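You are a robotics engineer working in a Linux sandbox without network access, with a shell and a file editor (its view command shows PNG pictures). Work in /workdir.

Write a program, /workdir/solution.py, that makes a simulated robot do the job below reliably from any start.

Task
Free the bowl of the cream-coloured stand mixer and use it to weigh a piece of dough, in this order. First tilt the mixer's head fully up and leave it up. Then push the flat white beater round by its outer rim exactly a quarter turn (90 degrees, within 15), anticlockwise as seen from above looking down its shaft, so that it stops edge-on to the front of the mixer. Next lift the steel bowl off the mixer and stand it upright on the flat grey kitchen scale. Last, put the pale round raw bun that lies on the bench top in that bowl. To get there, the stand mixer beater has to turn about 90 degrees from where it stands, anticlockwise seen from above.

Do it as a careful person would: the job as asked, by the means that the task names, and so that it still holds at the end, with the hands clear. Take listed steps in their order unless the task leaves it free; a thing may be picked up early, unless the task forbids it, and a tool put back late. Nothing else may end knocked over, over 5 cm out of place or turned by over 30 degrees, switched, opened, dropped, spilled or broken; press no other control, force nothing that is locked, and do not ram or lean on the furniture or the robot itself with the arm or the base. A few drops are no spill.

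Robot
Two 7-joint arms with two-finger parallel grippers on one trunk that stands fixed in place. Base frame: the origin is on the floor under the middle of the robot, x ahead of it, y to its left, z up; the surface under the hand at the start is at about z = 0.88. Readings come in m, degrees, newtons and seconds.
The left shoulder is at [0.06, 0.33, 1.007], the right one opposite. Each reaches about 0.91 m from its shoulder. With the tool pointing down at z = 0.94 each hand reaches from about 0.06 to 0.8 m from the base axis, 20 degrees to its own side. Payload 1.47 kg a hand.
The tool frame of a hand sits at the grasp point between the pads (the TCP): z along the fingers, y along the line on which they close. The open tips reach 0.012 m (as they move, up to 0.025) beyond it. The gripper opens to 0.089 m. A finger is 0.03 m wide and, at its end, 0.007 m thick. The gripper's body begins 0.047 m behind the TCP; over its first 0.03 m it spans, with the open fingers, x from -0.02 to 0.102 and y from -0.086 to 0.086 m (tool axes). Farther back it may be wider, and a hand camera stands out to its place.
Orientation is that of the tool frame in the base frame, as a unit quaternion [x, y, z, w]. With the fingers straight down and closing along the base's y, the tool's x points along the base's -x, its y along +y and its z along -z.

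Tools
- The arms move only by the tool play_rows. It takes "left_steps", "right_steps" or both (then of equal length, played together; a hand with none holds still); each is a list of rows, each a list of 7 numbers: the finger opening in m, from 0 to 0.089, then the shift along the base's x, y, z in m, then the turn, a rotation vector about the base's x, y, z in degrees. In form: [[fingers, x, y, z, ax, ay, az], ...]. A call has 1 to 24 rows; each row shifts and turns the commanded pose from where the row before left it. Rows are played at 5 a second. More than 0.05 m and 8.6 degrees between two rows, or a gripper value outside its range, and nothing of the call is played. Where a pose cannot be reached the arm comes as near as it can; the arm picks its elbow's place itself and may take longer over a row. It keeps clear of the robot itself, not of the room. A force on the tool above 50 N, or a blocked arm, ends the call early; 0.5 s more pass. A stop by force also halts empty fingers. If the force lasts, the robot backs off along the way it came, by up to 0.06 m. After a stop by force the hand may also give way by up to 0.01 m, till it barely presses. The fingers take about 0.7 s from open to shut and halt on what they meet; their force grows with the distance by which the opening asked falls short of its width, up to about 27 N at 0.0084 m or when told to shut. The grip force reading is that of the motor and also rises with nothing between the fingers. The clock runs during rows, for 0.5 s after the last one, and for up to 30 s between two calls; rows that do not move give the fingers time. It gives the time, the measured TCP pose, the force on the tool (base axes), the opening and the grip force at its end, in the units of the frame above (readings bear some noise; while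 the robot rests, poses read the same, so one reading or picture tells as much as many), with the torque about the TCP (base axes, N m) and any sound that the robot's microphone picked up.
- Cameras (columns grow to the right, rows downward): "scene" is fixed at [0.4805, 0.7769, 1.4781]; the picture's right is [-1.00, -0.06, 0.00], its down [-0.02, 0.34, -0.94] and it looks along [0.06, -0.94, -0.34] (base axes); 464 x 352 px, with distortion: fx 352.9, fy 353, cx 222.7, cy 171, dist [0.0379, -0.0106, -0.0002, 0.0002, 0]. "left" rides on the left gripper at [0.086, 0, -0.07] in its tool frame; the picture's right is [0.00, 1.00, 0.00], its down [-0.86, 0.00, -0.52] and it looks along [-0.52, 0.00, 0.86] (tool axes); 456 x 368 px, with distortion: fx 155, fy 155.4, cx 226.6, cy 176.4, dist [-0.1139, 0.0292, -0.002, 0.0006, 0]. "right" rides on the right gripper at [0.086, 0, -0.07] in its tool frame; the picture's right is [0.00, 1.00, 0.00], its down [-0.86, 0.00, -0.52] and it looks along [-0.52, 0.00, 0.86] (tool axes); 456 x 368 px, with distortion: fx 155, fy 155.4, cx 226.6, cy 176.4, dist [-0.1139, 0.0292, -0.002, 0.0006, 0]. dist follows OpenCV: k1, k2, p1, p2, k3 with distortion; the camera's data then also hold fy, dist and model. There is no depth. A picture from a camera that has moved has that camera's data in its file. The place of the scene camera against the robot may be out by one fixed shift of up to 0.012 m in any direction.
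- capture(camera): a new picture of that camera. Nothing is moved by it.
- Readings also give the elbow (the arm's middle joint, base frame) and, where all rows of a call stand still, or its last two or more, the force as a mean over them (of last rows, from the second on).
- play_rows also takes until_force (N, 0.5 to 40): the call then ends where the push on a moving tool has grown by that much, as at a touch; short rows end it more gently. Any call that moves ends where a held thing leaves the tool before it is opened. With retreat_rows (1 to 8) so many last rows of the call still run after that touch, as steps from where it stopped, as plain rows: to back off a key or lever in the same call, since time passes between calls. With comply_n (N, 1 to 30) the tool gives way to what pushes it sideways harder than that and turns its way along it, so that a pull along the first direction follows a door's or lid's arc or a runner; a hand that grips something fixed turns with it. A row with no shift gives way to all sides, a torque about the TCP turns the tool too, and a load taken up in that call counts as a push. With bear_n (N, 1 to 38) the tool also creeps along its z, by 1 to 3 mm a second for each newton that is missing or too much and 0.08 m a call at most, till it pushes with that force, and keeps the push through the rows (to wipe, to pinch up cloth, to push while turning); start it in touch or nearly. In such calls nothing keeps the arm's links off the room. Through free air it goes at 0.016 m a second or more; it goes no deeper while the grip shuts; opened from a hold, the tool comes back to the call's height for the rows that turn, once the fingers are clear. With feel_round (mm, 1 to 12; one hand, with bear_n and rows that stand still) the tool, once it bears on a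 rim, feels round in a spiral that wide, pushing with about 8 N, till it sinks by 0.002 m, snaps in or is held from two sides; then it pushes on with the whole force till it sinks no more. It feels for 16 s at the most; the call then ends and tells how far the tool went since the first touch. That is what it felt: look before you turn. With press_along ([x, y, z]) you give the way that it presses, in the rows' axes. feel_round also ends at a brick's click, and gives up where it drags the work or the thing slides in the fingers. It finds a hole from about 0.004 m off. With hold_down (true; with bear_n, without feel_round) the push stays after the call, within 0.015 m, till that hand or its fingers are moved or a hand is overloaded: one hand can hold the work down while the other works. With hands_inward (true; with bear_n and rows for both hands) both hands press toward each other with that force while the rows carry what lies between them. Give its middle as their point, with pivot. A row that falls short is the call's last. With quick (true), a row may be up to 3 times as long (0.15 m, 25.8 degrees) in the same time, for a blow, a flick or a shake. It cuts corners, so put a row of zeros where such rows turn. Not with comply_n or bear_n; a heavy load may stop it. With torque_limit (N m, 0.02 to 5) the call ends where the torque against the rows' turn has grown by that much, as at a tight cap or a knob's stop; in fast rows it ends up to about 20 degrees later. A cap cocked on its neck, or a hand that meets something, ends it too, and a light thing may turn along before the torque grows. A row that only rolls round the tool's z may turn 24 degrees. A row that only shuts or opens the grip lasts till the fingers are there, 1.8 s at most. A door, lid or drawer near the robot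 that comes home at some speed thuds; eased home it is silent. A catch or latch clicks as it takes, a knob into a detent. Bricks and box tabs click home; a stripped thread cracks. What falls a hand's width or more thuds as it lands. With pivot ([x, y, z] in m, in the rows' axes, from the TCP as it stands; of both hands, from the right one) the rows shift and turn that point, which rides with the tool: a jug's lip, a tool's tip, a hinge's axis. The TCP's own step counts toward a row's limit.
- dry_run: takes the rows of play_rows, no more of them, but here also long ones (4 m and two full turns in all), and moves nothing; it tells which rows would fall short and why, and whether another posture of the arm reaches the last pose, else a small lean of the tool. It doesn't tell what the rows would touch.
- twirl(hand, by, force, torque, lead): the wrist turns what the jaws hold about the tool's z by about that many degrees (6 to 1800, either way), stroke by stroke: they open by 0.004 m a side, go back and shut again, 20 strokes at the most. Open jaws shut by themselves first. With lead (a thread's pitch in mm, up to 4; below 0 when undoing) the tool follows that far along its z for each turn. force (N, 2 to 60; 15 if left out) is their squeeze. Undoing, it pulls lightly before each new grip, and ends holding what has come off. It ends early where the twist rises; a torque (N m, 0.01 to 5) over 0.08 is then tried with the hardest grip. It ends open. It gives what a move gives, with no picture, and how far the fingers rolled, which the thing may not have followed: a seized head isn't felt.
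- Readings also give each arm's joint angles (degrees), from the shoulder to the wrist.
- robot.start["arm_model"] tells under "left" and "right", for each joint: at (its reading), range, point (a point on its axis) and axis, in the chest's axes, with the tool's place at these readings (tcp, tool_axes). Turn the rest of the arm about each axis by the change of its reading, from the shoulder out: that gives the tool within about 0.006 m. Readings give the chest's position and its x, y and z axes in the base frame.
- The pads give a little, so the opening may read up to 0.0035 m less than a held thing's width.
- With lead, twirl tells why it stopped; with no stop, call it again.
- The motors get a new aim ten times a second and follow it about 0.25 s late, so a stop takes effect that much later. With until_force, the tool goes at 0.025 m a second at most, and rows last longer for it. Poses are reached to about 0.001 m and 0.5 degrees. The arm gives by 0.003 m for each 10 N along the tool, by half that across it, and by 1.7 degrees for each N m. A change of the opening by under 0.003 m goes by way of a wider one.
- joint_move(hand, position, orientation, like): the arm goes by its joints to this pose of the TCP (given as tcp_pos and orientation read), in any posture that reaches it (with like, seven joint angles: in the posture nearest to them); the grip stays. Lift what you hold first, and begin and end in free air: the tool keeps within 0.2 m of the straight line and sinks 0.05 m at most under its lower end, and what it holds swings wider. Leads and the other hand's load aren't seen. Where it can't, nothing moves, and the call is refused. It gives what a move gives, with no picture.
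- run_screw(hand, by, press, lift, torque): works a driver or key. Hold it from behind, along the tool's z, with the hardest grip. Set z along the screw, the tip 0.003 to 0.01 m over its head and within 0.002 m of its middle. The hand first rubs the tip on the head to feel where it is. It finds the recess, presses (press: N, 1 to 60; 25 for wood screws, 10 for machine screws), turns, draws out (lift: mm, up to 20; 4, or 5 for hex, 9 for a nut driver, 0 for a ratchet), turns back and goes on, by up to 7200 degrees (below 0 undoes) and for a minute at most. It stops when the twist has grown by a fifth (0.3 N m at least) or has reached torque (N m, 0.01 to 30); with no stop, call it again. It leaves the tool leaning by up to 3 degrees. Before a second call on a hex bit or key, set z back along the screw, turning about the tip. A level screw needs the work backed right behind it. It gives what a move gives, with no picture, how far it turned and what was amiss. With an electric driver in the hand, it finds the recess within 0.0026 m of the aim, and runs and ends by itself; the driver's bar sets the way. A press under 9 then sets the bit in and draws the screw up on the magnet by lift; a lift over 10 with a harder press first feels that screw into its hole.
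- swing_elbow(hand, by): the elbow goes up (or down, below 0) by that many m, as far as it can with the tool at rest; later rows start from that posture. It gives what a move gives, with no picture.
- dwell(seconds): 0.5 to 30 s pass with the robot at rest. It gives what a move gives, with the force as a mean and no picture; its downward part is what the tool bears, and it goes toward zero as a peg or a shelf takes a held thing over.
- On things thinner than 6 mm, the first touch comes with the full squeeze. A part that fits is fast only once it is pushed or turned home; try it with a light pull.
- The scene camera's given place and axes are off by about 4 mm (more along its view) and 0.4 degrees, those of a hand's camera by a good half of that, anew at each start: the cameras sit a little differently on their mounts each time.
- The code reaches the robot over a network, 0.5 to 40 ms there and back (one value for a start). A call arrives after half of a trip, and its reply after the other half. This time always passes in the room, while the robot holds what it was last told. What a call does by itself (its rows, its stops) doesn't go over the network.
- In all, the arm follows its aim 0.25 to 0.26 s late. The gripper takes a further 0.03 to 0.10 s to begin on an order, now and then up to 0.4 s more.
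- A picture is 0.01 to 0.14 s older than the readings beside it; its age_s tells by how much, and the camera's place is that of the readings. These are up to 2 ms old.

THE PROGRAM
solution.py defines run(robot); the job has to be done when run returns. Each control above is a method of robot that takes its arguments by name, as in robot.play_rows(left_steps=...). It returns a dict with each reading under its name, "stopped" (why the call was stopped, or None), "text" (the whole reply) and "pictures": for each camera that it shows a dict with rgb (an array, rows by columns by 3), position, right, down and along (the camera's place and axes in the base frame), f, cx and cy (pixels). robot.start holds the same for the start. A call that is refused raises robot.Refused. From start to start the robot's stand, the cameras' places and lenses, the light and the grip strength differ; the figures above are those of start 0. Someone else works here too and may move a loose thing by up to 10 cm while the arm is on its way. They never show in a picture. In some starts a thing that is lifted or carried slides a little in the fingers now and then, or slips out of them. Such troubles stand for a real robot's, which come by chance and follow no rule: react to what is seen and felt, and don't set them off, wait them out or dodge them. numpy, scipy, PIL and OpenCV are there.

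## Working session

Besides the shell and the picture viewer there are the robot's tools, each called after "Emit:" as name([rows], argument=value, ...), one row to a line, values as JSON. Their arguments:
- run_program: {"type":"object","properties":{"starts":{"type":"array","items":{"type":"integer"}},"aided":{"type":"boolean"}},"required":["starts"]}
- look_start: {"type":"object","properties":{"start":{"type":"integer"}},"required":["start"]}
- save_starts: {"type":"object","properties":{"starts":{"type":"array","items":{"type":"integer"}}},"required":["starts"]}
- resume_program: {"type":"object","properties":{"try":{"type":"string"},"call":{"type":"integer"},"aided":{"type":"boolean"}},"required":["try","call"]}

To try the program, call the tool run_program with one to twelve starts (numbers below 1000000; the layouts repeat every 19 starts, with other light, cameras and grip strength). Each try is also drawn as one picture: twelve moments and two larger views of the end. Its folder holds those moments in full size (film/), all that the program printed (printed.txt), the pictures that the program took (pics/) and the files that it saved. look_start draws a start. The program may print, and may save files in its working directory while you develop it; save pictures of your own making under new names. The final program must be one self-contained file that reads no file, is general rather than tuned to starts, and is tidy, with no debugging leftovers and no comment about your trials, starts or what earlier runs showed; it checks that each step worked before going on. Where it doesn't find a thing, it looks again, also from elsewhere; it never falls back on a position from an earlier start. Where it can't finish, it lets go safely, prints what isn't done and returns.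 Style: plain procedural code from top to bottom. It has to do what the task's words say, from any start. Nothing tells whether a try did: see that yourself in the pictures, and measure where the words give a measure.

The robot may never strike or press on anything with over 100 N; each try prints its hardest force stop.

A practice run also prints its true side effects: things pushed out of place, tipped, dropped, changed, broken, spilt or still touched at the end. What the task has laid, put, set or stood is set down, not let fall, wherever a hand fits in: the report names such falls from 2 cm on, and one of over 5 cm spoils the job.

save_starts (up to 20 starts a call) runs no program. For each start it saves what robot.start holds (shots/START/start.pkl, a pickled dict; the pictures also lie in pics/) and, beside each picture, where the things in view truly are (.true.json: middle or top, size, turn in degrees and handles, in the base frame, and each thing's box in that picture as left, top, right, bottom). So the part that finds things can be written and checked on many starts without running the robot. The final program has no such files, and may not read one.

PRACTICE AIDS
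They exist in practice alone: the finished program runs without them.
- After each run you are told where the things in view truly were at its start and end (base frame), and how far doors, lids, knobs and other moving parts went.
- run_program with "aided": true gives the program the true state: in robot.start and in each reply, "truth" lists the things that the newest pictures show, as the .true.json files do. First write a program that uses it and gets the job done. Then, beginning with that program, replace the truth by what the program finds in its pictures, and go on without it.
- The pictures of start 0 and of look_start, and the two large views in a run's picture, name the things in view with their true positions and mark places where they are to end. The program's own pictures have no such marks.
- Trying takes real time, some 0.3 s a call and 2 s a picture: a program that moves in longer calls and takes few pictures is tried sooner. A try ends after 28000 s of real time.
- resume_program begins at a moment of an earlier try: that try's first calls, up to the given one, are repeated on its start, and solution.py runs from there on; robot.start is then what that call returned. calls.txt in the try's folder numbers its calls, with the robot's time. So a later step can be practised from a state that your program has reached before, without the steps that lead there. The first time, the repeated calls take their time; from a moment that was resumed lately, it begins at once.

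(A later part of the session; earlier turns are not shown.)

Emit:
run_program(starts=[0,2,3,4,5,6,7,9,10,11,12,13], aided=true)

```text
start 0: the program ran to its end; ended at 137 s after 93 calls; force stops 0; side effects: none; picture: runs/013_start0/film.png
truly, at the start (base frame, m): stand mixer head middle [0.831, 0.14, 1.166], turned to -0.0 degrees (shut 0.0, open 50.0); stand mixer beater middle [0.75, 0.14, 1.011], turned to 0.0 degrees (shut 0.0, open 180.0); mixer bowl middle [0.75, 0.122, 0.996], turned -90.0 degrees; kitchen scale pan top [0.458, 0.01, 0.898], turned -90.0 degrees; raw bun middle [0.45, -0.2, 0.904]; microwave power dial middle [0.695, 0.392, 1.074], turned to 180.0 degrees (shut 0.0, open 180.0); tea towel middle [0.511, 0.51, 0.881], its own corners [[0.327, 0.649, 0.881], [0.325, 0.386, 0.881], [0.687, 0.377, 0.881], [0.69, 0.64, 0.881]], 100% lying open; kitchen scale tare button middle [0.354, -0.045, 0.899], slid to -0.0 (shut 0.0, open 0.002); kitchen cleaner bottle trigger middle [0.366, 0.758, 1.105], turned to -0.0 degrees (shut 0.0, open 20.0)
truly, at the end (base frame, m): stand mixer head middle [0.916, 0.14, 1.242], turned to 49.9 degrees (shut 0.0, open 50.0); stand mixer beater middle [0.746, 0.14, 1.204], turned to 87.4 degrees (shut 0.0, open 180.0); mixer bowl middle [0.461, -0.009, 0.973], turned -89.0 degrees; raw bun middle [0.455, 0.009, 0.928]; mixer bowl top [0.461, 0.009, 0.904], turned -89.0 degrees; kitchen scale middle [0.44, 0.01, 0.889], turned -90.0 degrees; kitchen scale tare button middle [0.354, -0.045, 0.899], slid to -0.0 (shut 0.0, open 0.002); small baking tray middle [0.695, -0.18, 0.893], turned -92.0 degrees; microwave power dial middle [0.695, 0.392, 1.074], turned to 180.0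 degrees (shut 0.0, open 180.0); tea towel middle [0.511, 0.51, 0.881], its own corners [[0.327, 0.649, 0.881], [0.325, 0.386, 0.881], [0.687, 0.377, 0.881], [0.69, 0.64, 0.881]], 100% lying open; microwave timer dial middle [0.695, 0.392, 0.977], turned to 0.0 degrees (shut 0.0, open 300.0)
truly, parts that move: stand mixer head turns from 0 (shut) to 50 (open) degrees: -0 at the start, -0 to 50 on the way, 49.9 at the end; stand mixer beater turns from 0 (shut) to 180 (open) degrees: 0 at the start, 0 to 87.4 on the way, 87.4 at the end; microwave power dial turns from 0 (shut) to 180 (open) degrees: 180 at the start, 180 to 180 on the way, 180 at the end; kitchen scale tare button slides from 0 (shut) to 2 (open) mm: -0 at the start, -0 to -0 on the way, -0 at the end; kitchen cleaner bottle trigger turns from 0 (shut) to 20 (open) degrees: -0 at the start, -0 to -0 on the way, -0 at the end; microwave timer dial turns from 0 (shut) to 300 (open) degrees: 0 at the start, 0 to 0 on the way, 0 at the end; microwave door turns from 0 (shut) to 100 (open) degrees: 0 at the start, 0 to 0 on the way, 0 at the end; stand mixer speed dial turns from 0 (shut) to 120 (open) degrees: 0 at the start, 0 to 0 on the way, 0 at the end

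start 2: the program ran to its end; ended at 132 s after 91 calls; force stops 0; side effects: none; picture: runs/013_start2/film.png
truly, at the start (base frame, m): stand mixer head middle [0.831, 0.19, 1.166], turned to -0.0 degrees (shut 0.0, open 50.0); stand mixer beater middle [0.75, 0.19, 1.011], turned to 0.0 degrees (shut 0.0, open 180.0); mixer bowl middle [0.75, 0.172, 0.996], turned -90.0 degrees; kitchen scale pan top [0.458, 0.06, 0.898], turned -90.0 degrees; raw bun middle [0.45, -0.15, 0.904]; microwave power dial middle [0.695, 0.442, 1.074], turned to 180.0 degrees (shut 0.0, open 180.0); kitchen scale middle [0.44, 0.06, 0.889], turned -90.0 degrees
truly, at the end (base frame, m): stand mixer head middle [0.916, 0.19, 1.242], turned to 49.9 degrees (shut 0.0, open 50.0); stand mixer beater middle [0.746, 0.19, 1.204], turned to 92.7 degrees (shut 0.0, open 180.0); mixer bowl middle [0.468, 0.038, 0.973], turned -89.0 degrees; raw bun middle [0.454, 0.056, 0.929]; mixer bowl top [0.468, 0.056, 0.904], turned -89.0 degrees; kitchen scale middle [0.44, 0.06, 0.889], turned -90.0 degrees; kitchen scale tare button middle [0.354, 0.005, 0.899], slid to -0.0 (shut 0.0, open 0.002); small baking tray middle [0.695, -0.13, 0.893], turned -92.0 degrees; microwave power dial middle [0.695, 0.442, 1.074], turned to 180.0 degrees (shut 0.0, open 180.0); microwave timer dial middle [0.695, 0.442, 0.977], turned to 0.0 degrees (shut 0.0, open 300.0); tea towel middle [0.511, 0.56, 0.881], its own corners [[0.327, 0.699, 0.881], [0.325, 0.436, 0.881], [0.687, 0.427, 0.881], [0.69, 0.69, 0.881]], 100% lying open
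truly, parts that move: stand mixer head turns from 0 (shut) to 50 (open) degrees: -0 at the start, -0 to 50 on the way, 49.9 at the end; stand mixer beater turns from 0 (shut) to 180 (open) degrees: 0 at the start, 0 to 92.7 on the way, 92.7 at the end; microwave power dial turns from 0 (shut) to 180 (open) degrees: 180 at the start, 180 to 180 on the way, 180 at the end; microwave timer dial turns from 0 (shut) to 300 (open) degrees: 0 at the start, 0 to 0 on the way, 0 at the end; kitchen scale tare button slides from 0 (shut) to 2 (open) mm: -0 at the start, -0 to -0 on the way, -0 at the end; stand mixer speed dial turns from 0 (shut) to 120 (open) degrees: 0 at the start, 0 to 0 on the way, 0 at the end; microwave door turns from 0 (shut) to 100 (open) degrees: 0 at the start, 0 to 0 on the way, 0 at the end; top steel cabinet drawer slides from 0 (shut) to 475 (open) mm: 0 at the start, 0 to 0 on the way, 0 at the end

start 3: the program ran to its end; ended at 143 s after 93 calls; force stops 0; side effects: none; picture: runs/013_start3/film.png
truly, at the start (base frame, m): stand mixer head middle [0.831, 0.14, 1.166], turned to -0.0 degrees (shut 0.0, open 50.0); stand mixer beater middle [0.75, 0.14, 1.011], turned to 0.0 degrees (shut 0.0, open 180.0); mixer bowl middle [0.75, 0.122, 0.996], turned -90.0 degrees; kitchen scale pan top [0.458, 0.01, 0.898], turned -90.0 degrees; raw bun middle [0.45, -0.2, 0.904]; microwave power dial middle [0.695, 0.392, 1.074], turned to 180.0 degrees (shut 0.0, open 180.0); tea towel middle [0.511, 0.51, 0.881], its own corners [[0.327, 0.649, 0.881], [0.325, 0.386, 0.881], [0.687, 0.377, 0.881], [0.69, 0.64, 0.881]], 100% lying open; kitchen scale tare button middle [0.354, -0.045, 0.899], slid to -0.0 (shut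 0.0, open 0.002); kitchen cleaner bottle trigger middle [0.366, 0.758, 1.105], turned to -0.0 degrees (shut 0.0, open 20.0)
truly, at the end (base frame, m): stand mixer head middle [0.916, 0.14, 1.242], turned to 49.9 degrees (shut 0.0, open 50.0); stand mixer beater middle [0.746, 0.14, 1.204], turned to 91.2 degrees (shut 0.0, open 180.0); mixer bowl middle [0.463, -0.009, 0.973], turned -88.0 degrees; raw bun middle [0.454, 0.013, 0.928]; mixer bowl top [0.463, 0.01, 0.904], turned -88.0 degrees; kitchen scale middle [0.44, 0.01, 0.889], turned -90.0 degrees; kitchen scale tare button middle [0.354, -0.045, 0.899], slid to -0.0 (shut 0.0, open 0.002); small baking tray middle [0.695, -0.18, 0.893], turned -92.0 degrees; microwave power dial middle [0.695, 0.392, 1.074], turned to 180.0 degrees (shut 0.0, open 180.0); tea towel middle [0.511, 0.51, 0.881], its own corners [[0.327, 0.649, 0.881], [0.325, 0.386, 0.881], [0.687, 0.377, 0.881], [0.69, 0.64, 0.881]], 100% lying open; microwave timer dial middle [0.695, 0.392, 0.977], turned to 0.0 degrees (shut 0.0, open 300.0)
truly, parts that move: stand mixer head turns from 0 (shut) to 50 (open) degrees: -0 at the start, -0 to 50 on the way, 49.9 at the end; stand mixer beater turns from 0 (shut) to 180 (open) degrees: 0 at the start, 0 to 91.2 on the way, 91.2 at the end; microwave power dial turns from 0 (shut) to 180 (open) degrees: 180 at the start, 180 to 180 on the way, 180 at the end; kitchen scale tare button slides from 0 (shut) to 2 (open) mm: -0 at the start, -0 to -0 on the way, -0 at the end; kitchen cleaner bottle trigger turns from 0 (shut) to 20 (open) degrees: -0 at the start, -0 to -0 on the way, -0 at the end; microwave timer dial turns from 0 (shut) to 300 (open) degrees: 0 at the start, 0 to 0 on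 the way, 0 at the end; microwave door turns from 0 (shut) to 100 (open) degrees: 0 at the start, 0 to 0 on the way, 0 at the end; stand mixer speed dial turns from 0 (shut) to 120 (open) degrees: 0 at the start, 0 to 0 on the way, 0 at the end

start 4: the program ran to its end; ended at 139 s after 92 calls; force stops 0; side effects: none; picture: runs/013_start4/film.png
truly, at the start (base frame, m): stand mixer head middle [0.881, 0.14, 1.166], turned to -0.0 degrees (shut 0.0, open 50.0); stand mixer beater middle [0.8, 0.14, 1.011], turned to 0.0 degrees (shut 0.0, open 180.0); mixer bowl middle [0.8, 0.122, 0.996], turned -90.0 degrees; kitchen scale pan top [0.508, 0.01, 0.898], turned -90.0 degrees; raw bun middle [0.5, -0.2, 0.904]; kitchen scale tare button middle [0.404, -0.045, 0.899], slid to -0.0 (shut 0.0, open 0.002)
truly, at the end (base frame, m): stand mixer head middle [0.966, 0.14, 1.242], turned to 49.9 degrees (shut 0.0, open 50.0); stand mixer beater middle [0.796, 0.14, 1.204], turned to 90.5 degrees (shut 0.0, open 180.0); mixer bowl middle [0.512, -0.009, 0.973], turned -88.0 degrees; raw bun middle [0.504, 0.007, 0.928]; mixer bowl top [0.511, 0.009, 0.904], turned -88.0 degrees; kitchen scale middle [0.49, 0.01, 0.889], turned -90.0 degrees; kitchen scale tare button middle [0.404, -0.045, 0.899], slid to -0.0 (shut 0.0, open 0.002); small baking tray middle [0.745, -0.18, 0.893], turned -92.0 degrees; microwave power dial middle [0.745, 0.392, 1.074], turned to 180.0 degrees (shut 0.0, open 180.0); tea towel middle [0.561, 0.51, 0.881], its own corners [[0.377, 0.649, 0.881], [0.375, 0.386, 0.881], [0.737, 0.377, 0.881], [0.74, 0.64, 0.881]], 100% lying open
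truly, parts that move: stand mixer head turns from 0 (shut) to 50 (open) degrees: -0 at the start, -0 to 50 on the way, 49.9 at the end; stand mixer beater turns from 0 (shut) to 180 (open) degrees: 0 at the start, 0 to 90.5 on the way, 90.5 at the end; kitchen scale tare button slides from 0 (shut) to 2 (open) mm: -0 at the start, -0 to -0 on the way, -0 at the end; microwave power dial turns from 0 (shut) to 180 (open) degrees: 180 at the start, 180 to 180 on the way, 180 at the end; microwave timer dial turns from 0 (shut) to 300 (open) degrees: 0 at the start, 0 to 0 on the way, 0 at the end; microwave door turns from 0 (shut) to 100 (open) degrees: 0 at the start, 0 to 0 on the way, 0 at the end; stand mixer speed dial turns from 0 (shut) to 120 (open) degrees: 0 at the start, 0 to 0 on the way, 0 at the end; top steel cabinet drawer slides from 0 (shut) to 475 (open) mm: 0 at the start, 0 to 0 on the way, 0 at the end

start 5: the program ran to its end; ended at 142 s after 96 calls; force stops 0; side effects: none; picture: runs/013_start5/film.png
truly, at the start (base frame, m): stand mixer head middle [0.831, 0.19, 1.166], turned to -0.0 degrees (shut 0.0, open 50.0); stand mixer beater middle [0.75, 0.19, 1.011], turned to 0.0 degrees (shut 0.0, open 180.0); mixer bowl middle [0.75, 0.172, 0.996], turned -90.0 degrees; kitchen scale pan top [0.458, 0.06, 0.898], turned -90.0 degrees; raw bun middle [0.45, -0.15, 0.904]; microwave power dial middle [0.695, 0.442, 1.074], turned to 180.0 degrees (shut 0.0, open 180.0); kitchen scale middle [0.44, 0.06, 0.889], turned -90.0 degrees
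truly, at the end (base frame, m): stand mixer head middle [0.916, 0.19, 1.242], turned to 49.9 degrees (shut 0.0, open 50.0); stand mixer beater middle [0.746, 0.19, 1.204], turned to 92.9 degrees (shut 0.0, open 180.0); mixer bowl middle [0.462, 0.038, 0.973], turned -85.0 degrees; raw bun middle [0.451, 0.056, 0.928]; mixer bowl top [0.46, 0.056, 0.904], turned -85.0 degrees; kitchen scale middle [0.44, 0.06, 0.889], turned -90.0 degrees; kitchen scale tare button middle [0.354, 0.005, 0.899], slid to -0.0 (shut 0.0, open 0.002); small baking tray middle [0.695, -0.13, 0.893], turned -92.0 degrees; microwave power dial middle [0.695, 0.442, 1.074], turned to 180.0 degrees (shut 0.0, open 180.0); microwave timer dial middle [0.695, 0.442, 0.977], turned to 0.0 degrees (shut 0.0, open 300.0); tea towel middle [0.511, 0.56, 0.881], its own corners [[0.327, 0.699, 0.881], [0.325, 0.436, 0.881], [0.687, 0.427, 0.881], [0.69, 0.69, 0.881]], 100% lying open
truly, parts that move: stand mixer head turns from 0 (shut) to 50 (open) degrees: -0 at the start, -0 to 50 on the way, 49.9 at the end; stand mixer beater turns from 0 (shut) to 180 (open) degrees: 0 at the start, 0 to 92.9 on the way, 92.9 at the end; microwave power dial turns from 0 (shut) to 180 (open) degrees: 180 at the start, 180 to 180 on the way, 180 at the end; microwave timer dial turns from 0 (shut) to 300 (open) degrees: 0 at the start, 0 to 0 on the way, 0 at the end; kitchen scale tare button slides from 0 (shut) to 2 (open) mm: -0 at the start, -0 to -0 on the way, -0 at the end; stand mixer speed dial turns from 0 (shut) to 120 (open) degrees: 0 at the start, 0 to 0 on the way, 0 at the end; microwave door turns from 0 (shut) to 100 (open) degrees: 0 at the start, 0 to 0 on the way, 0 at the end; top steel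 cabinet drawer slides from 0 (shut) to 475 (open) mm: 0 at the start, 0 to 0 on the way, 0 at the end

start 6: the program ran to its end; ended at 144 s after 97 calls; force stops 0; side effects: none; picture: runs/013_start6/film.png
truly, at the start (base frame, m): stand mixer head middle [0.831, 0.14, 1.166], turned to -0.0 degrees (shut 0.0, open 50.0); stand mixer beater middle [0.75, 0.14, 1.011], turned to 0.0 degrees (shut 0.0, open 180.0); mixer bowl middle [0.75, 0.122, 0.996], turned -90.0 degrees; kitchen scale pan top [0.458, 0.01, 0.898], turned -90.0 degrees; raw bun middle [0.45, -0.2, 0.904]; microwave power dial middle [0.695, 0.392, 1.074], turned to 180.0 degrees (shut 0.0, open 180.0); tea towel middle [0.511, 0.51, 0.881], its own corners [[0.327, 0.649, 0.881], [0.325, 0.386, 0.881], [0.687, 0.377, 0.881], [0.69, 0.64, 0.881]], 100% lying open; kitchen scale tare button middle [0.354, -0.045, 0.899], slid to -0.0 (shut 0.0, open 0.002); kitchen cleaner bottle trigger middle [0.366, 0.758, 1.105], turned to -0.0 degrees (shut 0.0, open 20.0)
truly, at the end (base frame, m): stand mixer head middle [0.916, 0.14, 1.242], turned to 49.9 degrees (shut 0.0, open 50.0); stand mixer beater middle [0.746, 0.14, 1.204], turned to 90.1 degrees (shut 0.0, open 180.0); mixer bowl middle [0.461, -0.01, 0.973], turned -89.0 degrees; raw bun middle [0.453, 0.007, 0.928]; mixer bowl top [0.461, 0.008, 0.904], turned -89.0 degrees; kitchen scale middle [0.44, 0.01, 0.889], turned -90.0 degrees; kitchen scale tare button middle [0.354, -0.045, 0.899], slid to -0.0 (shut 0.0, open 0.002); small baking tray middle [0.695, -0.18, 0.893], turned -92.0 degrees; microwave power dial middle [0.695, 0.392, 1.074], turned to 180.0 degrees (shut 0.0, open 180.0); tea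 towel middle [0.511, 0.51, 0.881], its own corners [[0.327, 0.649, 0.881], [0.325, 0.386, 0.881], [0.687, 0.377, 0.881], [0.69, 0.64, 0.881]], 100% lying open; microwave timer dial middle [0.695, 0.392, 0.977], turned to 0.0 degrees (shut 0.0, open 300.0)
truly, parts that move: stand mixer head turns from 0 (shut) to 50 (open) degrees: -0 at the start, -0 to 50 on the way, 49.9 at the end; stand mixer beater turns from 0 (shut) to 180 (open) degrees: 0 at the start, 0 to 90.1 on the way, 90.1 at the end; microwave power dial turns from 0 (shut) to 180 (open) degrees: 180 at the start, 180 to 180 on the way, 180 at the end; kitchen scale tare button slides from 0 (shut) to 2 (open) mm: -0 at the start, -0 to -0 on the way, -0 at the end; kitchen cleaner bottle trigger turns from 0 (shut) to 20 (open) degrees: -0 at the start, -0 to -0 on the way, -0 at the end; microwave timer dial turns from 0 (shut) to 300 (open) degrees: 0 at the start, 0 to 0 on the way, 0 at the end; microwave door turns from 0 (shut) to 100 (open) degrees: 0 at the start, 0 to 0 on the way, 0 at the end; stand mixer speed dial turns from 0 (shut) to 120 (open) degrees: 0 at the start, 0 to 0 on the way, 0 at the end

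start 7: the program ran to its end; ended at 135 s after 92 calls; force stops 0; side effects: none; picture: runs/013_start7/film.png
truly, at the start (base frame, m): stand mixer head middle [0.881, 0.14, 1.166], turned to -0.0 degrees (shut 0.0, open 50.0); stand mixer beater middle [0.8, 0.14, 1.011], turned to 0.0 degrees (shut 0.0, open 180.0); mixer bowl middle [0.8, 0.122, 0.996], turned -90.0 degrees; kitchen scale pan top [0.508, 0.01, 0.898], turned -90.0 degrees; raw bun middle [0.5, -0.2, 0.904]; kitchen scale tare button middle [0.404, -0.045, 0.899], slid to -0.0 (shut 0.0, open 0.002)
truly, at the end (base frame, m): stand mixer head middle [0.966, 0.14, 1.242], turned to 49.9 degrees (shut 0.0, open 50.0); stand mixer beater middle [0.796, 0.14, 1.204], turned to 91.4 degrees (shut 0.0, open 180.0); mixer bowl middle [0.498, -0.006, 0.973], turned -104.0 degrees; raw bun middle [0.502, 0.004, 0.928]; mixer bowl top [0.502, 0.012, 0.904], turned -104.0 degrees; kitchen scale middle [0.49, 0.01, 0.889], turned -90.0 degrees; kitchen scale tare button middle [0.404, -0.045, 0.899], slid to -0.0 (shut 0.0, open 0.002); small baking tray middle [0.745, -0.18, 0.893], turned -92.0 degrees; microwave power dial middle [0.745, 0.392, 1.074], turned to 180.0 degrees (shut 0.0, open 180.0); tea towel middle [0.561, 0.51, 0.881], its own corners [[0.377, 0.649, 0.881], [0.375, 0.386, 0.881], [0.737, 0.377, 0.881], [0.74, 0.64, 0.881]], 100% lying open
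truly, parts that move: stand mixer head turns from 0 (shut) to 50 (open) degrees: -0 at the start, -0 to 50 on the way, 49.9 at the end; stand mixer beater turns from 0 (shut) to 180 (open) degrees: 0 at the start, 0 to 91.4 on the way, 91.4 at the end; kitchen scale tare button slides from 0 (shut) to 2 (open) mm: -0 at the start, -0 to -0 on the way, -0 at the end; microwave power dial turns from 0 (shut) to 180 (open) degrees: 180 at the start, 180 to 180 on the way, 180 at the end; microwave timer dial turns from 0 (shut) to 300 (open) degrees: 0 at the start, 0 to 0 on the way, 0 at the end; microwave door turns from 0 (shut) to 100 (open) degrees: 0 at the start, 0 to 0 on the way, 0 at the end; stand mixer speed dial turns from 0 (shut) to 120 (open) degrees: 0 at the start, 0 to 0 on the way, 0 at the end; kitchen cleaner bottle trigger turns from 0 (shut) to 20 (open) degrees: -0 at the start, -0 to -0 on the way, -0 at the end

start 9: the program crashed; ended at 101 s after 72 calls; force stops 1, the hardest at 54 N; side effects: none; picture: runs/013_start9/film.png
truly, at the start (base frame, m): stand mixer head middle [0.831, 0.14, 1.166], turned to -0.0 degrees (shut 0.0, open 50.0); stand mixer beater middle [0.75, 0.14, 1.011], turned to 0.0 degrees (shut 0.0, open 180.0); mixer bowl middle [0.75, 0.122, 0.996], turned -90.0 degrees; kitchen scale pan top [0.458, 0.01, 0.898], turned -90.0 degrees; raw bun middle [0.45, -0.2, 0.904]; microwave power dial middle [0.695, 0.392, 1.074], turned to 180.0 degrees (shut 0.0, open 180.0); tea towel middle [0.511, 0.51, 0.881], its own corners [[0.327, 0.649, 0.881], [0.325, 0.386, 0.881], [0.687, 0.377, 0.881], [0.69, 0.64, 0.881]], 100% lying open; kitchen scale tare button middle [0.354, -0.045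, 0.899], slid to -0.0 (shut 0.0, open 0.002); kitchen cleaner bottle trigger middle [0.366, 0.758, 1.105], turned to -0.0 degrees (shut 0.0, open 20.0)
truly, at the end (base frame, m): stand mixer head middle [0.916, 0.14, 1.242], turned to 49.9 degrees (shut 0.0, open 50.0); stand mixer beater middle [0.746, 0.14, 1.204], turned to 91.6 degrees (shut 0.0, open 180.0); mixer bowl middle [0.596, 0.223, 0.965], turned 4.0 degrees; kitchen scale pan top [0.437, 0.017, 0.898], turned -111.0 degrees; raw bun middle [0.45, -0.2, 0.904]; kitchen scale middle [0.421, 0.024, 0.889], turned -111.0 degrees; kitchen scale tare button middle [0.321, 0.004, 0.899], slid to -0.0 (shut 0.0, open 0.002); microwave power dial middle [0.695, 0.392, 1.074], turned to 180.0 degrees (shut 0.0, open 180.0); small baking tray middle [0.695, -0.18, 0.893], turned -92.0 degrees; microwave timer dial middle [0.695, 0.392, 0.977], turned to 0.0 degrees (shut 0.0, open 300.0); stand mixer middle [0.82, 0.14, 0.992], turned -90.0 degrees
truly, parts that move: stand mixer head turns from 0 (shut) to 50 (open) degrees: -0 at the start, -0 to 50 on the way, 49.9 at the end; stand mixer beater turns from 0 (shut) to 180 (open) degrees: 0 at the start, 0 to 91.6 on the way, 91.6 at the end; microwave power dial turns from 0 (shut) to 180 (open) degrees: 180 at the start, 180 to 180 on the way, 180 at the end; kitchen scale tare button slides from 0 (shut) to 2 (open) mm: -0 at the start, -0 to -0 on the way, -0 at the end; kitchen cleaner bottle trigger turns from 0 (shut) to 20 (open) degrees: -0 at the start, -0 to -0 on the way, -0 at the end; microwave timer dial turns from 0 (shut) to 300 (open) degrees: 0 at the start, 0 to 0 on the way, 0 at the end; microwave door turns from 0 (shut) to 100 (open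) degrees: 0 at the start, 0 to 0 on the way, 0 at the end; stand mixer speed dial turns from 0 (shut) to 120 (open) degrees: 0 at the start, 0 to 0 on the way, 0 at the end
Traceback (most recent call last):
  File "solution.py", line 158, in run
    go(robot,L,[(t+[0,0,.04],R)],0,step=.015,rest=3,tag='over2');tnow()
    ~~^^^^^^^^^^^^^^^^^^^^^^^^^^^^^^^^^^^^^^^^^^^^^^^^^^^^^^^^^^
  File "solution.py", line 84, in go
    if 'out of reach' in r['text'] or 'passed its limit' in r['text']: raise RuntimeError(r['text'][-300:])
                                                                       ^^^^^^^^^^^^^^^^^^^^^^^^^^^^^^^^^^^^
RuntimeError: .0008, 0.0, 1.007]
chest axes: [[1.0, -0.0001, -0.0008], [0.0001, 1.0, 0.0001], [0.0008, -0.0001, 1.0]]
stops so far: 1, the hardest at 54 N
stopped in row 3 (left hand): the force on the tool passed its limit at 54 N (the readings are from after the stop); the commanded pose is now the measured one

start 10: the program ran to its end; ended at 143 s after 93 calls; force stops 0; side effects: none; picture: runs/013_start10/film.png
truly, at the start (base frame, m): stand mixer head middle [0.881, 0.14, 1.166], turned to -0.0 degrees (shut 0.0, open 50.0); stand mixer beater middle [0.8, 0.14, 1.011], turned to 0.0 degrees (shut 0.0, open 180.0); mixer bowl middle [0.8, 0.122, 0.996], turned -90.0 degrees; kitchen scale pan top [0.508, 0.01, 0.898], turned -90.0 degrees; raw bun middle [0.5, -0.2, 0.904]; kitchen scale tare button middle [0.404, -0.045, 0.899], slid to -0.0 (shut 0.0, open 0.002)
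truly, at the end (base frame, m): stand mixer head middle [0.966, 0.14, 1.242], turned to 49.9 degrees (shut 0.0, open 50.0); stand mixer beater middle [0.796, 0.14, 1.204], turned to 92.3 degrees (shut 0.0, open 180.0); mixer bowl middle [0.512, -0.008, 0.973], turned -88.0 degrees; kitchen scale pan top [0.508, 0.01, 0.898], turned -90.0 degrees; raw bun middle [0.505, 0.015, 0.928]; mixer bowl top [0.511, 0.01, 0.904], turned -88.0 degrees; kitchen scale middle [0.49, 0.01, 0.889], turned -90.0 degrees; kitchen scale tare button middle [0.404, -0.045, 0.899], slid to -0.0 (shut 0.0, open 0.002); small baking tray middle [0.745, -0.18, 0.893], turned -92.0 degrees; microwave power dial middle [0.745, 0.392, 1.074], turned to 180.0 degrees (shut 0.0, open 180.0); tea towel middle [0.561, 0.51, 0.881], its own corners [[0.377, 0.649, 0.881], [0.375, 0.386, 0.881], [0.737, 0.377, 0.881], [0.74, 0.64, 0.881]], 100% lying open
truly, parts that move: stand mixer head turns from 0 (shut) to 50 (open) degrees: -0 at the start, -0 to 50 on the way, 49.9 at the end; stand mixer beater turns from 0 (shut) to 180 (open) degrees: 0 at the start, 0 to 92.3 on the way, 92.3 at the end; kitchen scale tare button slides from 0 (shut) to 2 (open) mm: -0 at the start, -0 to -0 on the way, -0 at the end; microwave power dial turns from 0 (shut) to 180 (open) degrees: 180 at the start, 180 to 180 on the way, 180 at the end; microwave timer dial turns from 0 (shut) to 300 (open) degrees: 0 at the start, 0 to 0 on the way, 0 at the end; microwave door turns from 0 (shut) to 100 (open) degrees: 0 at the start, 0 to 0 on the way, 0 at the end; stand mixer speed dial turns from 0 (shut) to 120 (open) degrees: 0 at the start, 0 to 0 on the way, 0 at the end; top steel cabinet drawer slides from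 0 (shut) to 475 (open) mm: 0 at the start, 0 to 0 on the way, 0 at the end

start 11: the program ran to its end; ended at 137 s after 94 calls; force stops 0; side effects: none; picture: runs/013_start11/film.png
truly, at the start (base frame, m): stand mixer head middle [0.831, 0.19, 1.166], turned to -0.0 degrees (shut 0.0, open 50.0); stand mixer beater middle [0.75, 0.19, 1.011], turned to 0.0 degrees (shut 0.0, open 180.0); mixer bowl middle [0.75, 0.172, 0.996], turned -90.0 degrees; kitchen scale pan top [0.458, 0.06, 0.898], turned -90.0 degrees; raw bun middle [0.45, -0.15, 0.904]; microwave power dial middle [0.695, 0.442, 1.074], turned to 180.0 degrees (shut 0.0, open 180.0); kitchen scale middle [0.44, 0.06, 0.889], turned -90.0 degrees
truly, at the end (base frame, m): stand mixer head middle [0.916, 0.19, 1.242], turned to 49.9 degrees (shut 0.0, open 50.0); stand mixer beater middle [0.746, 0.19, 1.204], turned to 92.4 degrees (shut 0.0, open 180.0); mixer bowl middle [0.462, 0.04, 0.973], turned -89.0 degrees; raw bun middle [0.454, 0.059, 0.928]; mixer bowl top [0.461, 0.059, 0.904], turned -89.0 degrees; kitchen scale middle [0.44, 0.06, 0.889], turned -90.0 degrees; kitchen scale tare button middle [0.354, 0.005, 0.899], slid to -0.0 (shut 0.0, open 0.002); small baking tray middle [0.695, -0.13, 0.893], turned -92.0 degrees; microwave power dial middle [0.695, 0.442, 1.074], turned to 180.0 degrees (shut 0.0, open 180.0); microwave timer dial middle [0.695, 0.442, 0.977], turned to 0.0 degrees (shut 0.0, open 300.0); tea towel middle [0.511, 0.56, 0.881], its own corners [[0.327, 0.699, 0.881], [0.325, 0.436, 0.881], [0.687, 0.427, 0.881], [0.69, 0.69, 0.881]], 100% lying open
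truly, parts that move: stand mixer head turns from 0 (shut) to 50 (open) degrees: -0 at the start, -0 to 50 on the way, 49.9 at the end; stand mixer beater turns from 0 (shut) to 180 (open) degrees: 0 at the start, 0 to 92.4 on the way, 92.4 at the end; microwave power dial turns from 0 (shut) to 180 (open) degrees: 180 at the start, 180 to 180 on the way, 180 at the end; microwave timer dial turns from 0 (shut) to 300 (open) degrees: 0 at the start, 0 to 0 on the way, 0 at the end; kitchen scale tare button slides from 0 (shut) to 2 (open) mm: -0 at the start, -0 to -0 on the way, -0 at the end; microwave door turns from 0 (shut) to 100 (open) degrees: 0 at the start, 0 to 0 on the way, 0 at the end; stand mixer speed dial turns from 0 (shut) to 120 (open) degrees: 0 at the start, 0 to 0 on the way, 0 at the end; top steel cabinet drawer slides from 0 (shut) to 475 (open) mm: 0 at the start, 0 to 0 on the way, 0 at the end

start 12: the program ran to its end; ended at 138 s after 92 calls; force stops 0; side effects: none; picture: runs/013_start12/film.png
truly, at the start (base frame, m): stand mixer head middle [0.831, 0.14, 1.166], turned to -0.0 degrees (shut 0.0, open 50.0); stand mixer beater middle [0.75, 0.14, 1.011], turned to 0.0 degrees (shut 0.0, open 180.0); mixer bowl middle [0.75, 0.122, 0.996], turned -90.0 degrees; kitchen scale pan top [0.458, 0.01, 0.898], turned -90.0 degrees; raw bun middle [0.45, -0.2, 0.904]; microwave power dial middle [0.695, 0.392, 1.074], turned to 180.0 degrees (shut 0.0, open 180.0); tea towel middle [0.511, 0.51, 0.881], its own corners [[0.327, 0.649, 0.881], [0.325, 0.386, 0.881], [0.687, 0.377, 0.881], [0.69, 0.64, 0.881]], 100% lying open; kitchen scale tare button middle [0.354, -0.045, 0.899], slid to -0.0 (shut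 0.0, open 0.002); kitchen cleaner bottle trigger middle [0.366, 0.758, 1.105], turned to -0.0 degrees (shut 0.0, open 20.0)
truly, at the end (base frame, m): stand mixer head middle [0.916, 0.14, 1.242], turned to 49.9 degrees (shut 0.0, open 50.0); stand mixer beater middle [0.746, 0.14, 1.204], turned to 86.7 degrees (shut 0.0, open 180.0); mixer bowl middle [0.463, -0.008, 0.973], turned -88.0 degrees; raw bun middle [0.454, 0.012, 0.928]; mixer bowl top [0.462, 0.011, 0.904], turned -88.0 degrees; kitchen scale middle [0.44, 0.01, 0.889], turned -90.0 degrees; kitchen scale tare button middle [0.354, -0.045, 0.899], slid to -0.0 (shut 0.0, open 0.002); small baking tray middle [0.695, -0.18, 0.893], turned -92.0 degrees; microwave power dial middle [0.695, 0.392, 1.074], turned to 180.0 degrees (shut 0.0, open 180.0); tea towel middle [0.511, 0.51, 0.881], its own corners [[0.327, 0.649, 0.881], [0.325, 0.386, 0.881], [0.687, 0.377, 0.881], [0.69, 0.64, 0.881]], 100% lying open; microwave timer dial middle [0.695, 0.392, 0.977], turned to 0.0 degrees (shut 0.0, open 300.0)
truly, parts that move: stand mixer head turns from 0 (shut) to 50 (open) degrees: -0 at the start, -0 to 50 on the way, 49.9 at the end; stand mixer beater turns from 0 (shut) to 180 (open) degrees: 0 at the start, 0 to 86.7 on the way, 86.7 at the end; microwave power dial turns from 0 (shut) to 180 (open) degrees: 180 at the start, 180 to 180 on the way, 180 at the end; kitchen scale tare button slides from 0 (shut) to 2 (open) mm: -0 at the start, -0 to -0 on the way, -0 at the end; kitchen cleaner bottle trigger turns from 0 (shut) to 20 (open) degrees: -0 at the start, -0 to -0 on the way, -0 at the end; microwave timer dial turns from 0 (shut) to 300 (open) degrees: 0 at the start, 0 to 0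 on the way, 0 at the end; microwave door turns from 0 (shut) to 100 (open) degrees: 0 at the start, 0 to 0 on the way, 0 at the end; stand mixer speed dial turns from 0 (shut) to 120 (open) degrees: 0 at the start, 0 to 0 on the way, 0 at the end

start 13: the program ran to its end; ended at 136 s after 91 calls; force stops 0; side effects: none; picture: runs/013_start13/film.png
truly, at the start (base frame, m): stand mixer head middle [0.881, 0.14, 1.166], turned to -0.0 degrees (shut 0.0, open 50.0); stand mixer beater middle [0.8, 0.14, 1.011], turned to 0.0 degrees (shut 0.0, open 180.0); mixer bowl middle [0.8, 0.122, 0.996], turned -90.0 degrees; kitchen scale pan top [0.508, 0.01, 0.898], turned -90.0 degrees; raw bun middle [0.5, -0.2, 0.904]; kitchen scale tare button middle [0.404, -0.045, 0.899], slid to -0.0 (shut 0.0, open 0.002)
truly, at the end (base frame, m): stand mixer head middle [0.966, 0.14, 1.242], turned to 49.9 degrees (shut 0.0, open 50.0); stand mixer beater middle [0.796, 0.14, 1.204], turned to 93.6 degrees (shut 0.0, open 180.0); mixer bowl middle [0.512, -0.01, 0.973], turned -88.0 degrees; raw bun middle [0.502, 0.008, 0.928]; mixer bowl top [0.511, 0.008, 0.904], turned -88.0 degrees; kitchen scale middle [0.49, 0.01, 0.889], turned -90.0 degrees; kitchen scale tare button middle [0.404, -0.045, 0.899], slid to -0.0 (shut 0.0, open 0.002); small baking tray middle [0.745, -0.18, 0.893], turned -92.0 degrees; microwave power dial middle [0.745, 0.392, 1.074], turned to 180.0 degrees (shut 0.0, open 180.0); tea towel middle [0.561, 0.51, 0.881], its own corners [[0.377, 0.649, 0.881], [0.375, 0.386, 0.881], [0.737, 0.377, 0.881], [0.74, 0.64, 0.881]], 100% lying open
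truly, parts that move: stand mixer head turns from 0 (shut) to 50 (open) degrees: -0 at the start, -0 to 50 on the way, 49.9 at the end; stand mixer beater turns from 0 (shut) to 180 (open) degrees: 0 at the start, 0 to 93.6 on the way, 93.6 at the end; kitchen scale tare button slides from 0 (shut) to 2 (open) mm: -0 at the start, -0 to -0 on the way, -0 at the end; microwave power dial turns from 0 (shut) to 180 (open) degrees: 180 at the start, 180 to 180 on the way, 180 at the end; microwave timer dial turns from 0 (shut) to 300 (open) degrees: 0 at the start, 0 to 0 on the way, 0 at the end; microwave door turns from 0 (shut) to 100 (open) degrees: 0 at the start, 0 to 0 on the way, 0 at the end; stand mixer speed dial turns from 0 (shut) to 120 (open) degrees: 0 at the start, 0 to 0 on the way, 0 at the end; top steel cabinet drawer slides from 0 (shut) to 475 (open) mm: 0 at the start, 0 to 0 on the way, 0 at the end
```

```bash
cd /workdir; for s in 9 7 5 2; do echo == $s; sed -n '/^lift/,/^down/p' runs/013_start$s/log.txt | grep -v "bowl top" | sed 's/{.left_mean force.: \(\[[^]]*\]\).*/\1/; s/head.*bowl//' | cut -c1-200; done; for s in 0 2 3 4 5 6 7 9 10 11 12 13; do echo $s $(grep "^out" runs/013_start$s/log.txt | cut -c1-110) $(grep -A3 "^out" runs/013_start$s/log.txt | grep -o "tilt.*"); done; grep MOVED runs/013_start*/log.txt | grep -v "speed dial\|mixer bowl\|MOVED b\|MOVED fingers"
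```

```text
== 9
lift t 92.4 p [0.75  0.236 1.09 ] F [0.1, 0.4, -5.2] T [0.59, 0.06, -0.01] op 0.007 27.8 q [147, -46, -104, 68, -58, 74, -147]  [0.15, -0.08, -5.62]
      MOVED lift 92.4 mixer bowl [0.754, 0.121, 0.996] -> [0.753, 0.122, 1.04] -88.0 0
    {'centre': [0.753, 0.122, 1.04], 'yaw': -88.0, 'tilt': 0, 'foot_top_z': [0.964, 1.115]}
out t 95.8 p [0.598 0.237 1.09 ] F [-1.8, 0.0, -3.2] T [0.12, 0.07, -0.15] op 0.0057 26.8 q [104, -35, -72, 108, -50, 66, -138]  [-1.57, 0.34, -2.05]
      MOVED out 95.8 mixer bowl [0.753, 0.122, 1.04] -> [0.582, 0.157, 0.959] -83.0 25
    {'centre': [0.582, 0.157, 0.959], 'yaw': -83.0, 'tilt': 25, 'foot_top_z': [0.83, 1.088]}
over t 99.6 p [0.46  0.106 1.096] F [-3.8, 8.7, 36.0] T [0.18, -0.73, 0.22] op 0.0043 26.5 q [96, -34, -46, 123, -49, 69, -114]  [-4.31, 8.72, 35.78]
      MOVED over 99.6 mixer bowl [0.582, 0.157, 0.959] -> [0.556, 0.107, 0.966] -33.0 62
      MOVED over 99.6 kitchen scale pan top [0.458, 0.01, 0.898] -> [0.44, 0.023, 0.913] -111.0 None
      MOVED over 99.6 kitchen scale [0.44, 0.01, 0.889] -> [0.422, 0.028, 0.904] -111.0 14
      MOVED over 99.6 kitchen scale tare button [0.354, -0.045, 0.899] -> [0.323, 0.011, 0.927] None None
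    {'centre': [0.556, 0.107, 0.966], 'yaw': -33.0, 'tilt': 62, 'foot_top_z': [0.799, 1.132]}
resync
over2 t 100.8 p [0.445 0.116 1.091] F [1.4, -0.6, -2.0] T [0.0, -0.03, -0.02] op 0.0002 22.5 q [95, -37, -43, 126, -48, 72, -114] stopped in row 3 (left hand): the force on the tool passed its limit a
      MOVED over2 100.8 mixer bowl [0.556, 0.107, 0.966] -> [0.596, 0.22, 0.964] 4.0 12
      MOVED over2 100.8 kitchen scale pan top [0.44, 0.023, 0.913] -> [0.437, 0.017, 0.898] -111.0 None
      MOVED over2 100.8 kitchen scale [0.422, 0.028, 0.904] -> [0.421, 0.024, 0.889] -111.0 0
      MOVED over2 100.8 kitchen scale tare button [0.323, 0.011, 0.927] -> [0.321, 0.004, 0.899] None None
== 7
lift t 86.5 p [0.8   0.237 1.09 ] F [0.1, -0.4, -6.1] T [0.61, -0.02, 0.05] op 0.0069 27.6 q [166, -52, -119, 43, -54, 78, -157]  [0.21, -0.07, -6.01]
      MOVED lift 86.5 mixer bowl [0.8, 0.122, 0.996] -> [0.803, 0.123, 1.038] -88.0 0
    {'centre': [0.803, 0.123, 1.038], 'yaw': -88.0, 'tilt': 0, 'foot_top_z': [0.962, 1.114]}
out t 89.8 p [0.65  0.236 1.091] F [0.1, 0.1, -6.4] T [0.54, 0.01, 0.01] op 0.0069 28.3 q [118, -22, -95, 99, -36, 58, -148]  [-0.25, -0.13, -6.01]
      MOVED out 89.8 mixer bowl [0.803, 0.123, 1.038] -> [0.644, 0.13, 1.014] -99.0 8
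    {'centre': [0.644, 0.13, 1.014], 'yaw': -99.0, 'tilt': 8, 'foot_top_z': [0.919, 1.108]}
over t 93.6 p [0.509 0.106 1.069] F [-0.3, -0.9, -6.7] T [0.56, -0.06, 0.0] op 0.0069 27.6 q [94, -22, -54, 119, -39, 60, -125]  [-0.31, 0.1, -6.01]
      MOVED over 93.6 mixer bowl [0.644, 0.13, 1.014] -> [0.503, -0.001, 0.992] -99.0 7
    {'centre': [0.503, -0.001, 0.992], 'yaw': -99.0, 'tilt': 7, 'foot_top_z': [0.898, 1.086]}
over2 t 95.0 p [0.508 0.107 1.064] F [-0.2, 0.4, -6.0] T [0.52, 0.0, -0.02] op 0.0069 27.4 q [94, -22, -54, 120, -39, 59, -125]  [-0.29, 0.04, -6.05]
      MOVED over2 95.0 mixer bowl [0.503, -0.001, 0.992] -> [0.502, 0.0, 0.987] -99.0 7
    {'centre': [0.502, 0.0, 0.987], 'yaw': -99.0, 'tilt': 7, 'foot_top_z': [0.893, 1.082]}
down t 97.6 p [0.508 0.106 1.047] F [-0.1, -0.4, -1.7] T [0.16, -0.04, -0.03] op 0.0066 27.2 q [94, -22, -55, 122, -40, 55, -123] stopped in row 11 (left hand): the force on the tool changed by as muc
== 5
lift t 91.2 p [0.75  0.286 1.091] F [1.0, -0.8, -6.1] T [0.59, 0.0, 0.0] op 0.0067 28.1 q [143, -40, -113, 71, -47, 68, -154]  [0.13, 0.47, -5.75]
      MOVED lift 91.2 mixer bowl [0.755, 0.171, 0.996] -> [0.754, 0.172, 1.04] -88.0 0
    {'centre': [0.754, 0.172, 1.04], 'yaw': -88.0, 'tilt': 0, 'foot_top_z': [0.965, 1.116]}
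out t 94.6 p [0.601 0.287 1.091] F [-0.2, -0.7, -5.9] T [0.6, 0.04, -0.01] op 0.0064 27.9 q [87, -25, -70, 111, -36, 57, -151]  [-0.18, 0.22, -5.97]
      MOVED out 94.6 mixer bowl [0.754, 0.172, 1.04] -> [0.605, 0.172, 1.034] -86.0 1
    {'centre': [0.605, 0.172, 1.034], 'yaw': -86.0, 'tilt': 1, 'foot_top_z': [0.957, 1.111]}
over t 98.4 p [0.458 0.156 1.068] F [-0.7, -0.6, -5.9] T [0.61, 0.02, -0.02] op 0.0064 27.8 q [76, -33, -37, 130, -40, 62, -125]  [0.14, -0.25, -5.87]
      MOVED over 98.4 mixer bowl [0.605, 0.172, 1.034] -> [0.463, 0.042, 1.012] -86.0 1
    {'centre': [0.463, 0.042, 1.012], 'yaw': -86.0, 'tilt': 1, 'foot_top_z': [0.935, 1.089]}
over2 t 99.8 p [0.459 0.156 1.064] F [0.4, -0.2, -6.9] T [0.62, 0.04, 0.01] op 0.0064 27.7 q [76, -33, -37, 131, -41, 61, -125]  [0.01, 0.2, -6.09]
      MOVED over2 99.8 mixer bowl [0.463, 0.042, 1.012] -> [0.463, 0.042, 1.008] -86.0 1
    {'centre': [0.463, 0.042, 1.008], 'yaw': -86.0, 'tilt': 1, 'foot_top_z': [0.931, 1.084]}
down t 104.1 p [0.458 0.157 1.029] F [-0.6, 0.2, -3.0] T [0.38, 0.09, -0.02] op 0.0064 28.3 q [74, -32, -39, 136, -42, 55, -123] stopped in row 19 (left hand): the force on the tool changed by as much
== 2
lift t 82.8 p [0.75  0.286 1.091] F [0.3, -0.2, -5.3] T [0.51, 0.05, -0.01] op 0.0086 28.3 q [144, -40, -114, 70, -47, 68, -155]  [-0.09, 0.2, -5.36]
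      MOVED lift 82.8 mixer bowl [0.75, 0.172, 0.996] -> [0.749, 0.177, 1.016] -92.0 5
    {'centre': [0.749, 0.177, 1.016], 'yaw': -92.0, 'tilt': 5, 'foot_top_z': [0.929, 1.103]}
out t 86.2 p [0.601 0.286 1.092] F [-0.4, 0.2, -6.1] T [0.55, 0.05, 0.01] op 0.0089 27.6 q [87, -24, -70, 111, -35, 57, -152]  [-0.24, 0.0, -5.69]
      MOVED out 86.2 mixer bowl [0.749, 0.177, 1.016] -> [0.603, 0.18, 1.009] -93.0 8
    {'centre': [0.603, 0.18, 1.009], 'yaw': -93.0, 'tilt': 8, 'foot_top_z': [0.912, 1.105]}
over t 89.9 p [0.458 0.156 1.069] F [-0.3, -0.5, -6.0] T [0.55, 0.0, -0.04] op 0.0089 27.6 q [75, -33, -36, 130, -40, 62, -126]  [0.01, 0.01, -5.74]
      MOVED over 89.9 mixer bowl [0.603, 0.18, 1.009] -> [0.461, 0.049, 0.986] -93.0 9
    {'centre': [0.461, 0.049, 0.986], 'yaw': -93.0, 'tilt': 9, 'foot_top_z': [0.889, 1.082]}
over2 t 91.3 p [0.458 0.156 1.064] F [0.1, 0.1, -6.1] T [0.56, 0.04, 0.0] op 0.0089 28.1 q [75, -33, -37, 131, -40, 61, -125]  [0.05, 0.05, -5.98]
      MOVED over2 91.3 mixer bowl [0.461, 0.049, 0.986] -> [0.461, 0.05, 0.981] -93.0 9
    {'centre': [0.461, 0.05, 0.981], 'yaw': -93.0, 'tilt': 9, 'foot_top_z': [0.884, 1.077]}
down t 94.2 p [0.458 0.157 1.044] F [-0.6, 0.0, -4.2] T [0.42, 0.13, -0.02] op 0.0068 28.4 q [75, -33, -39, 134, -42, 58, -124] stopped in row 12 (left hand): the force on the tool changed by as much 
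0 out t 89.7 p [0.6 0.236 1.09 ] F [0.0, 0.1, -5.4] T [0.59, 0.0, 0.01] op 0.007 27.0 q [90, -18, -70, 110, -3 tilt': 1, 'foot_top_z': [0.962, 1.115]}
2 out t 86.2 p [0.601 0.286 1.092] F [-0.4, 0.2, -6.1] T [0.55, 0.05, 0.01] op 0.0089 27.6 q [87, -24, -70, 111, tilt': 8, 'foot_top_z': [0.912, 1.105]}
3 out t 94.8 p [0.6 0.236 1.091] F [0.3, 0.2, -6.2] T [0.58, 0.01, 0.03] op 0.0066 28.0 q [90, -18, -70, 110, tilt': 1, 'foot_top_z': [0.962, 1.115]}
4 out t 90.6 p [0.65 0.237 1.09 ] F [0.0, -1.5, -6.2] T [0.61, 0.02, -0.02] op 0.0065 27.8 q [119, -22, -96, 98 tilt': 1, 'foot_top_z': [0.963, 1.116]}
5 out t 94.6 p [0.601 0.287 1.091] F [-0.2, -0.7, -5.9] T [0.6, 0.04, -0.01] op 0.0064 27.9 q [87, -25, -70, 111 tilt': 1, 'foot_top_z': [0.957, 1.111]}
6 out t 96.8 p [0.6 0.237 1.091] F [-1.0, 0.4, -6.4] T [0.62, -0.01, -0.04] op 0.0066 27.9 q [91, -19, -71, 11 tilt': 1, 'foot_top_z': [0.961, 1.115]}
7 out t 89.8 p [0.65 0.236 1.091] F [0.1, 0.1, -6.4] T [0.54, 0.01, 0.01] op 0.0069 28.3 q [118, -22, -95, 99, tilt': 8, 'foot_top_z': [0.919, 1.108]}
9 out t 95.8 p [0.598 0.237 1.09 ] F [-1.8, 0.0, -3.2] T [0.12, 0.07, -0.15] op 0.0057 26.8 q [104, -35, -72, 10 tilt': 25, 'foot_top_z': [0.83, 1.088]}
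10 out t 95.1 p [0.65 0.237 1.092] F [0.5, 1.0, -6.0] T [0.56, 0.0, 0.04] op 0.0069 27.8 q [118, -23, -95, 98, - tilt': 1, 'foot_top_z': [0.964, 1.117]}
11 out t 89.8 p [0.601 0.287 1.091] F [0.1, 1.1, -6.0] T [0.51, -0.02, -0.02] op 0.0102 19.4 q [87, -25, -70, 111 tilt': 8, 'foot_top_z': [0.933, 1.117]}
12 out t 89.7 p [0.6 0.236 1.092] F [0.5, -0.5, -6.2] T [0.59, 0.0, -0.02] op 0.0074 23.6 q [92, -19, -70, 109, tilt': 3, 'foot_top_z': [0.956, 1.117]}
13 out t 89.3 p [0.651 0.236 1.091] F [0.4, 0.1, -5.9] T [0.63, -0.01, -0.02] op 0.0071 26.9 q [119, -22, -96, 98 tilt': 1, 'foot_top_z': [0.961, 1.116]}
runs/013_start10/log.txt:      MOVED go 141.4 raw bun [0.508, 0.013, 0.93] -> [0.505, 0.015, 0.928] None None
runs/013_start9/log.txt:      MOVED over 99.6 kitchen scale pan top [0.458, 0.01, 0.898] -> [0.44, 0.023, 0.913] -111.0 None
runs/013_start9/log.txt:      MOVED over 99.6 kitchen scale [0.44, 0.01, 0.889] -> [0.422, 0.028, 0.904] -111.0 14
runs/013_start9/log.txt:      MOVED over 99.6 kitchen scale tare button [0.354, -0.045, 0.899] -> [0.323, 0.011, 0.927] None None
runs/013_start9/log.txt:      MOVED over2 100.8 kitchen scale pan top [0.44, 0.023, 0.913] -> [0.437, 0.017, 0.898] -111.0 None
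runs/013_start9/log.txt:      MOVED over2 100.8 kitchen scale [0.422, 0.028, 0.904] -> [0.421, 0.024, 0.889] -111.0 0
runs/013_start9/log.txt:      MOVED over2 100.8 kitchen scale tare button [0.323, 0.011, 0.927] -> [0.321, 0.004, 0.899] None None
```

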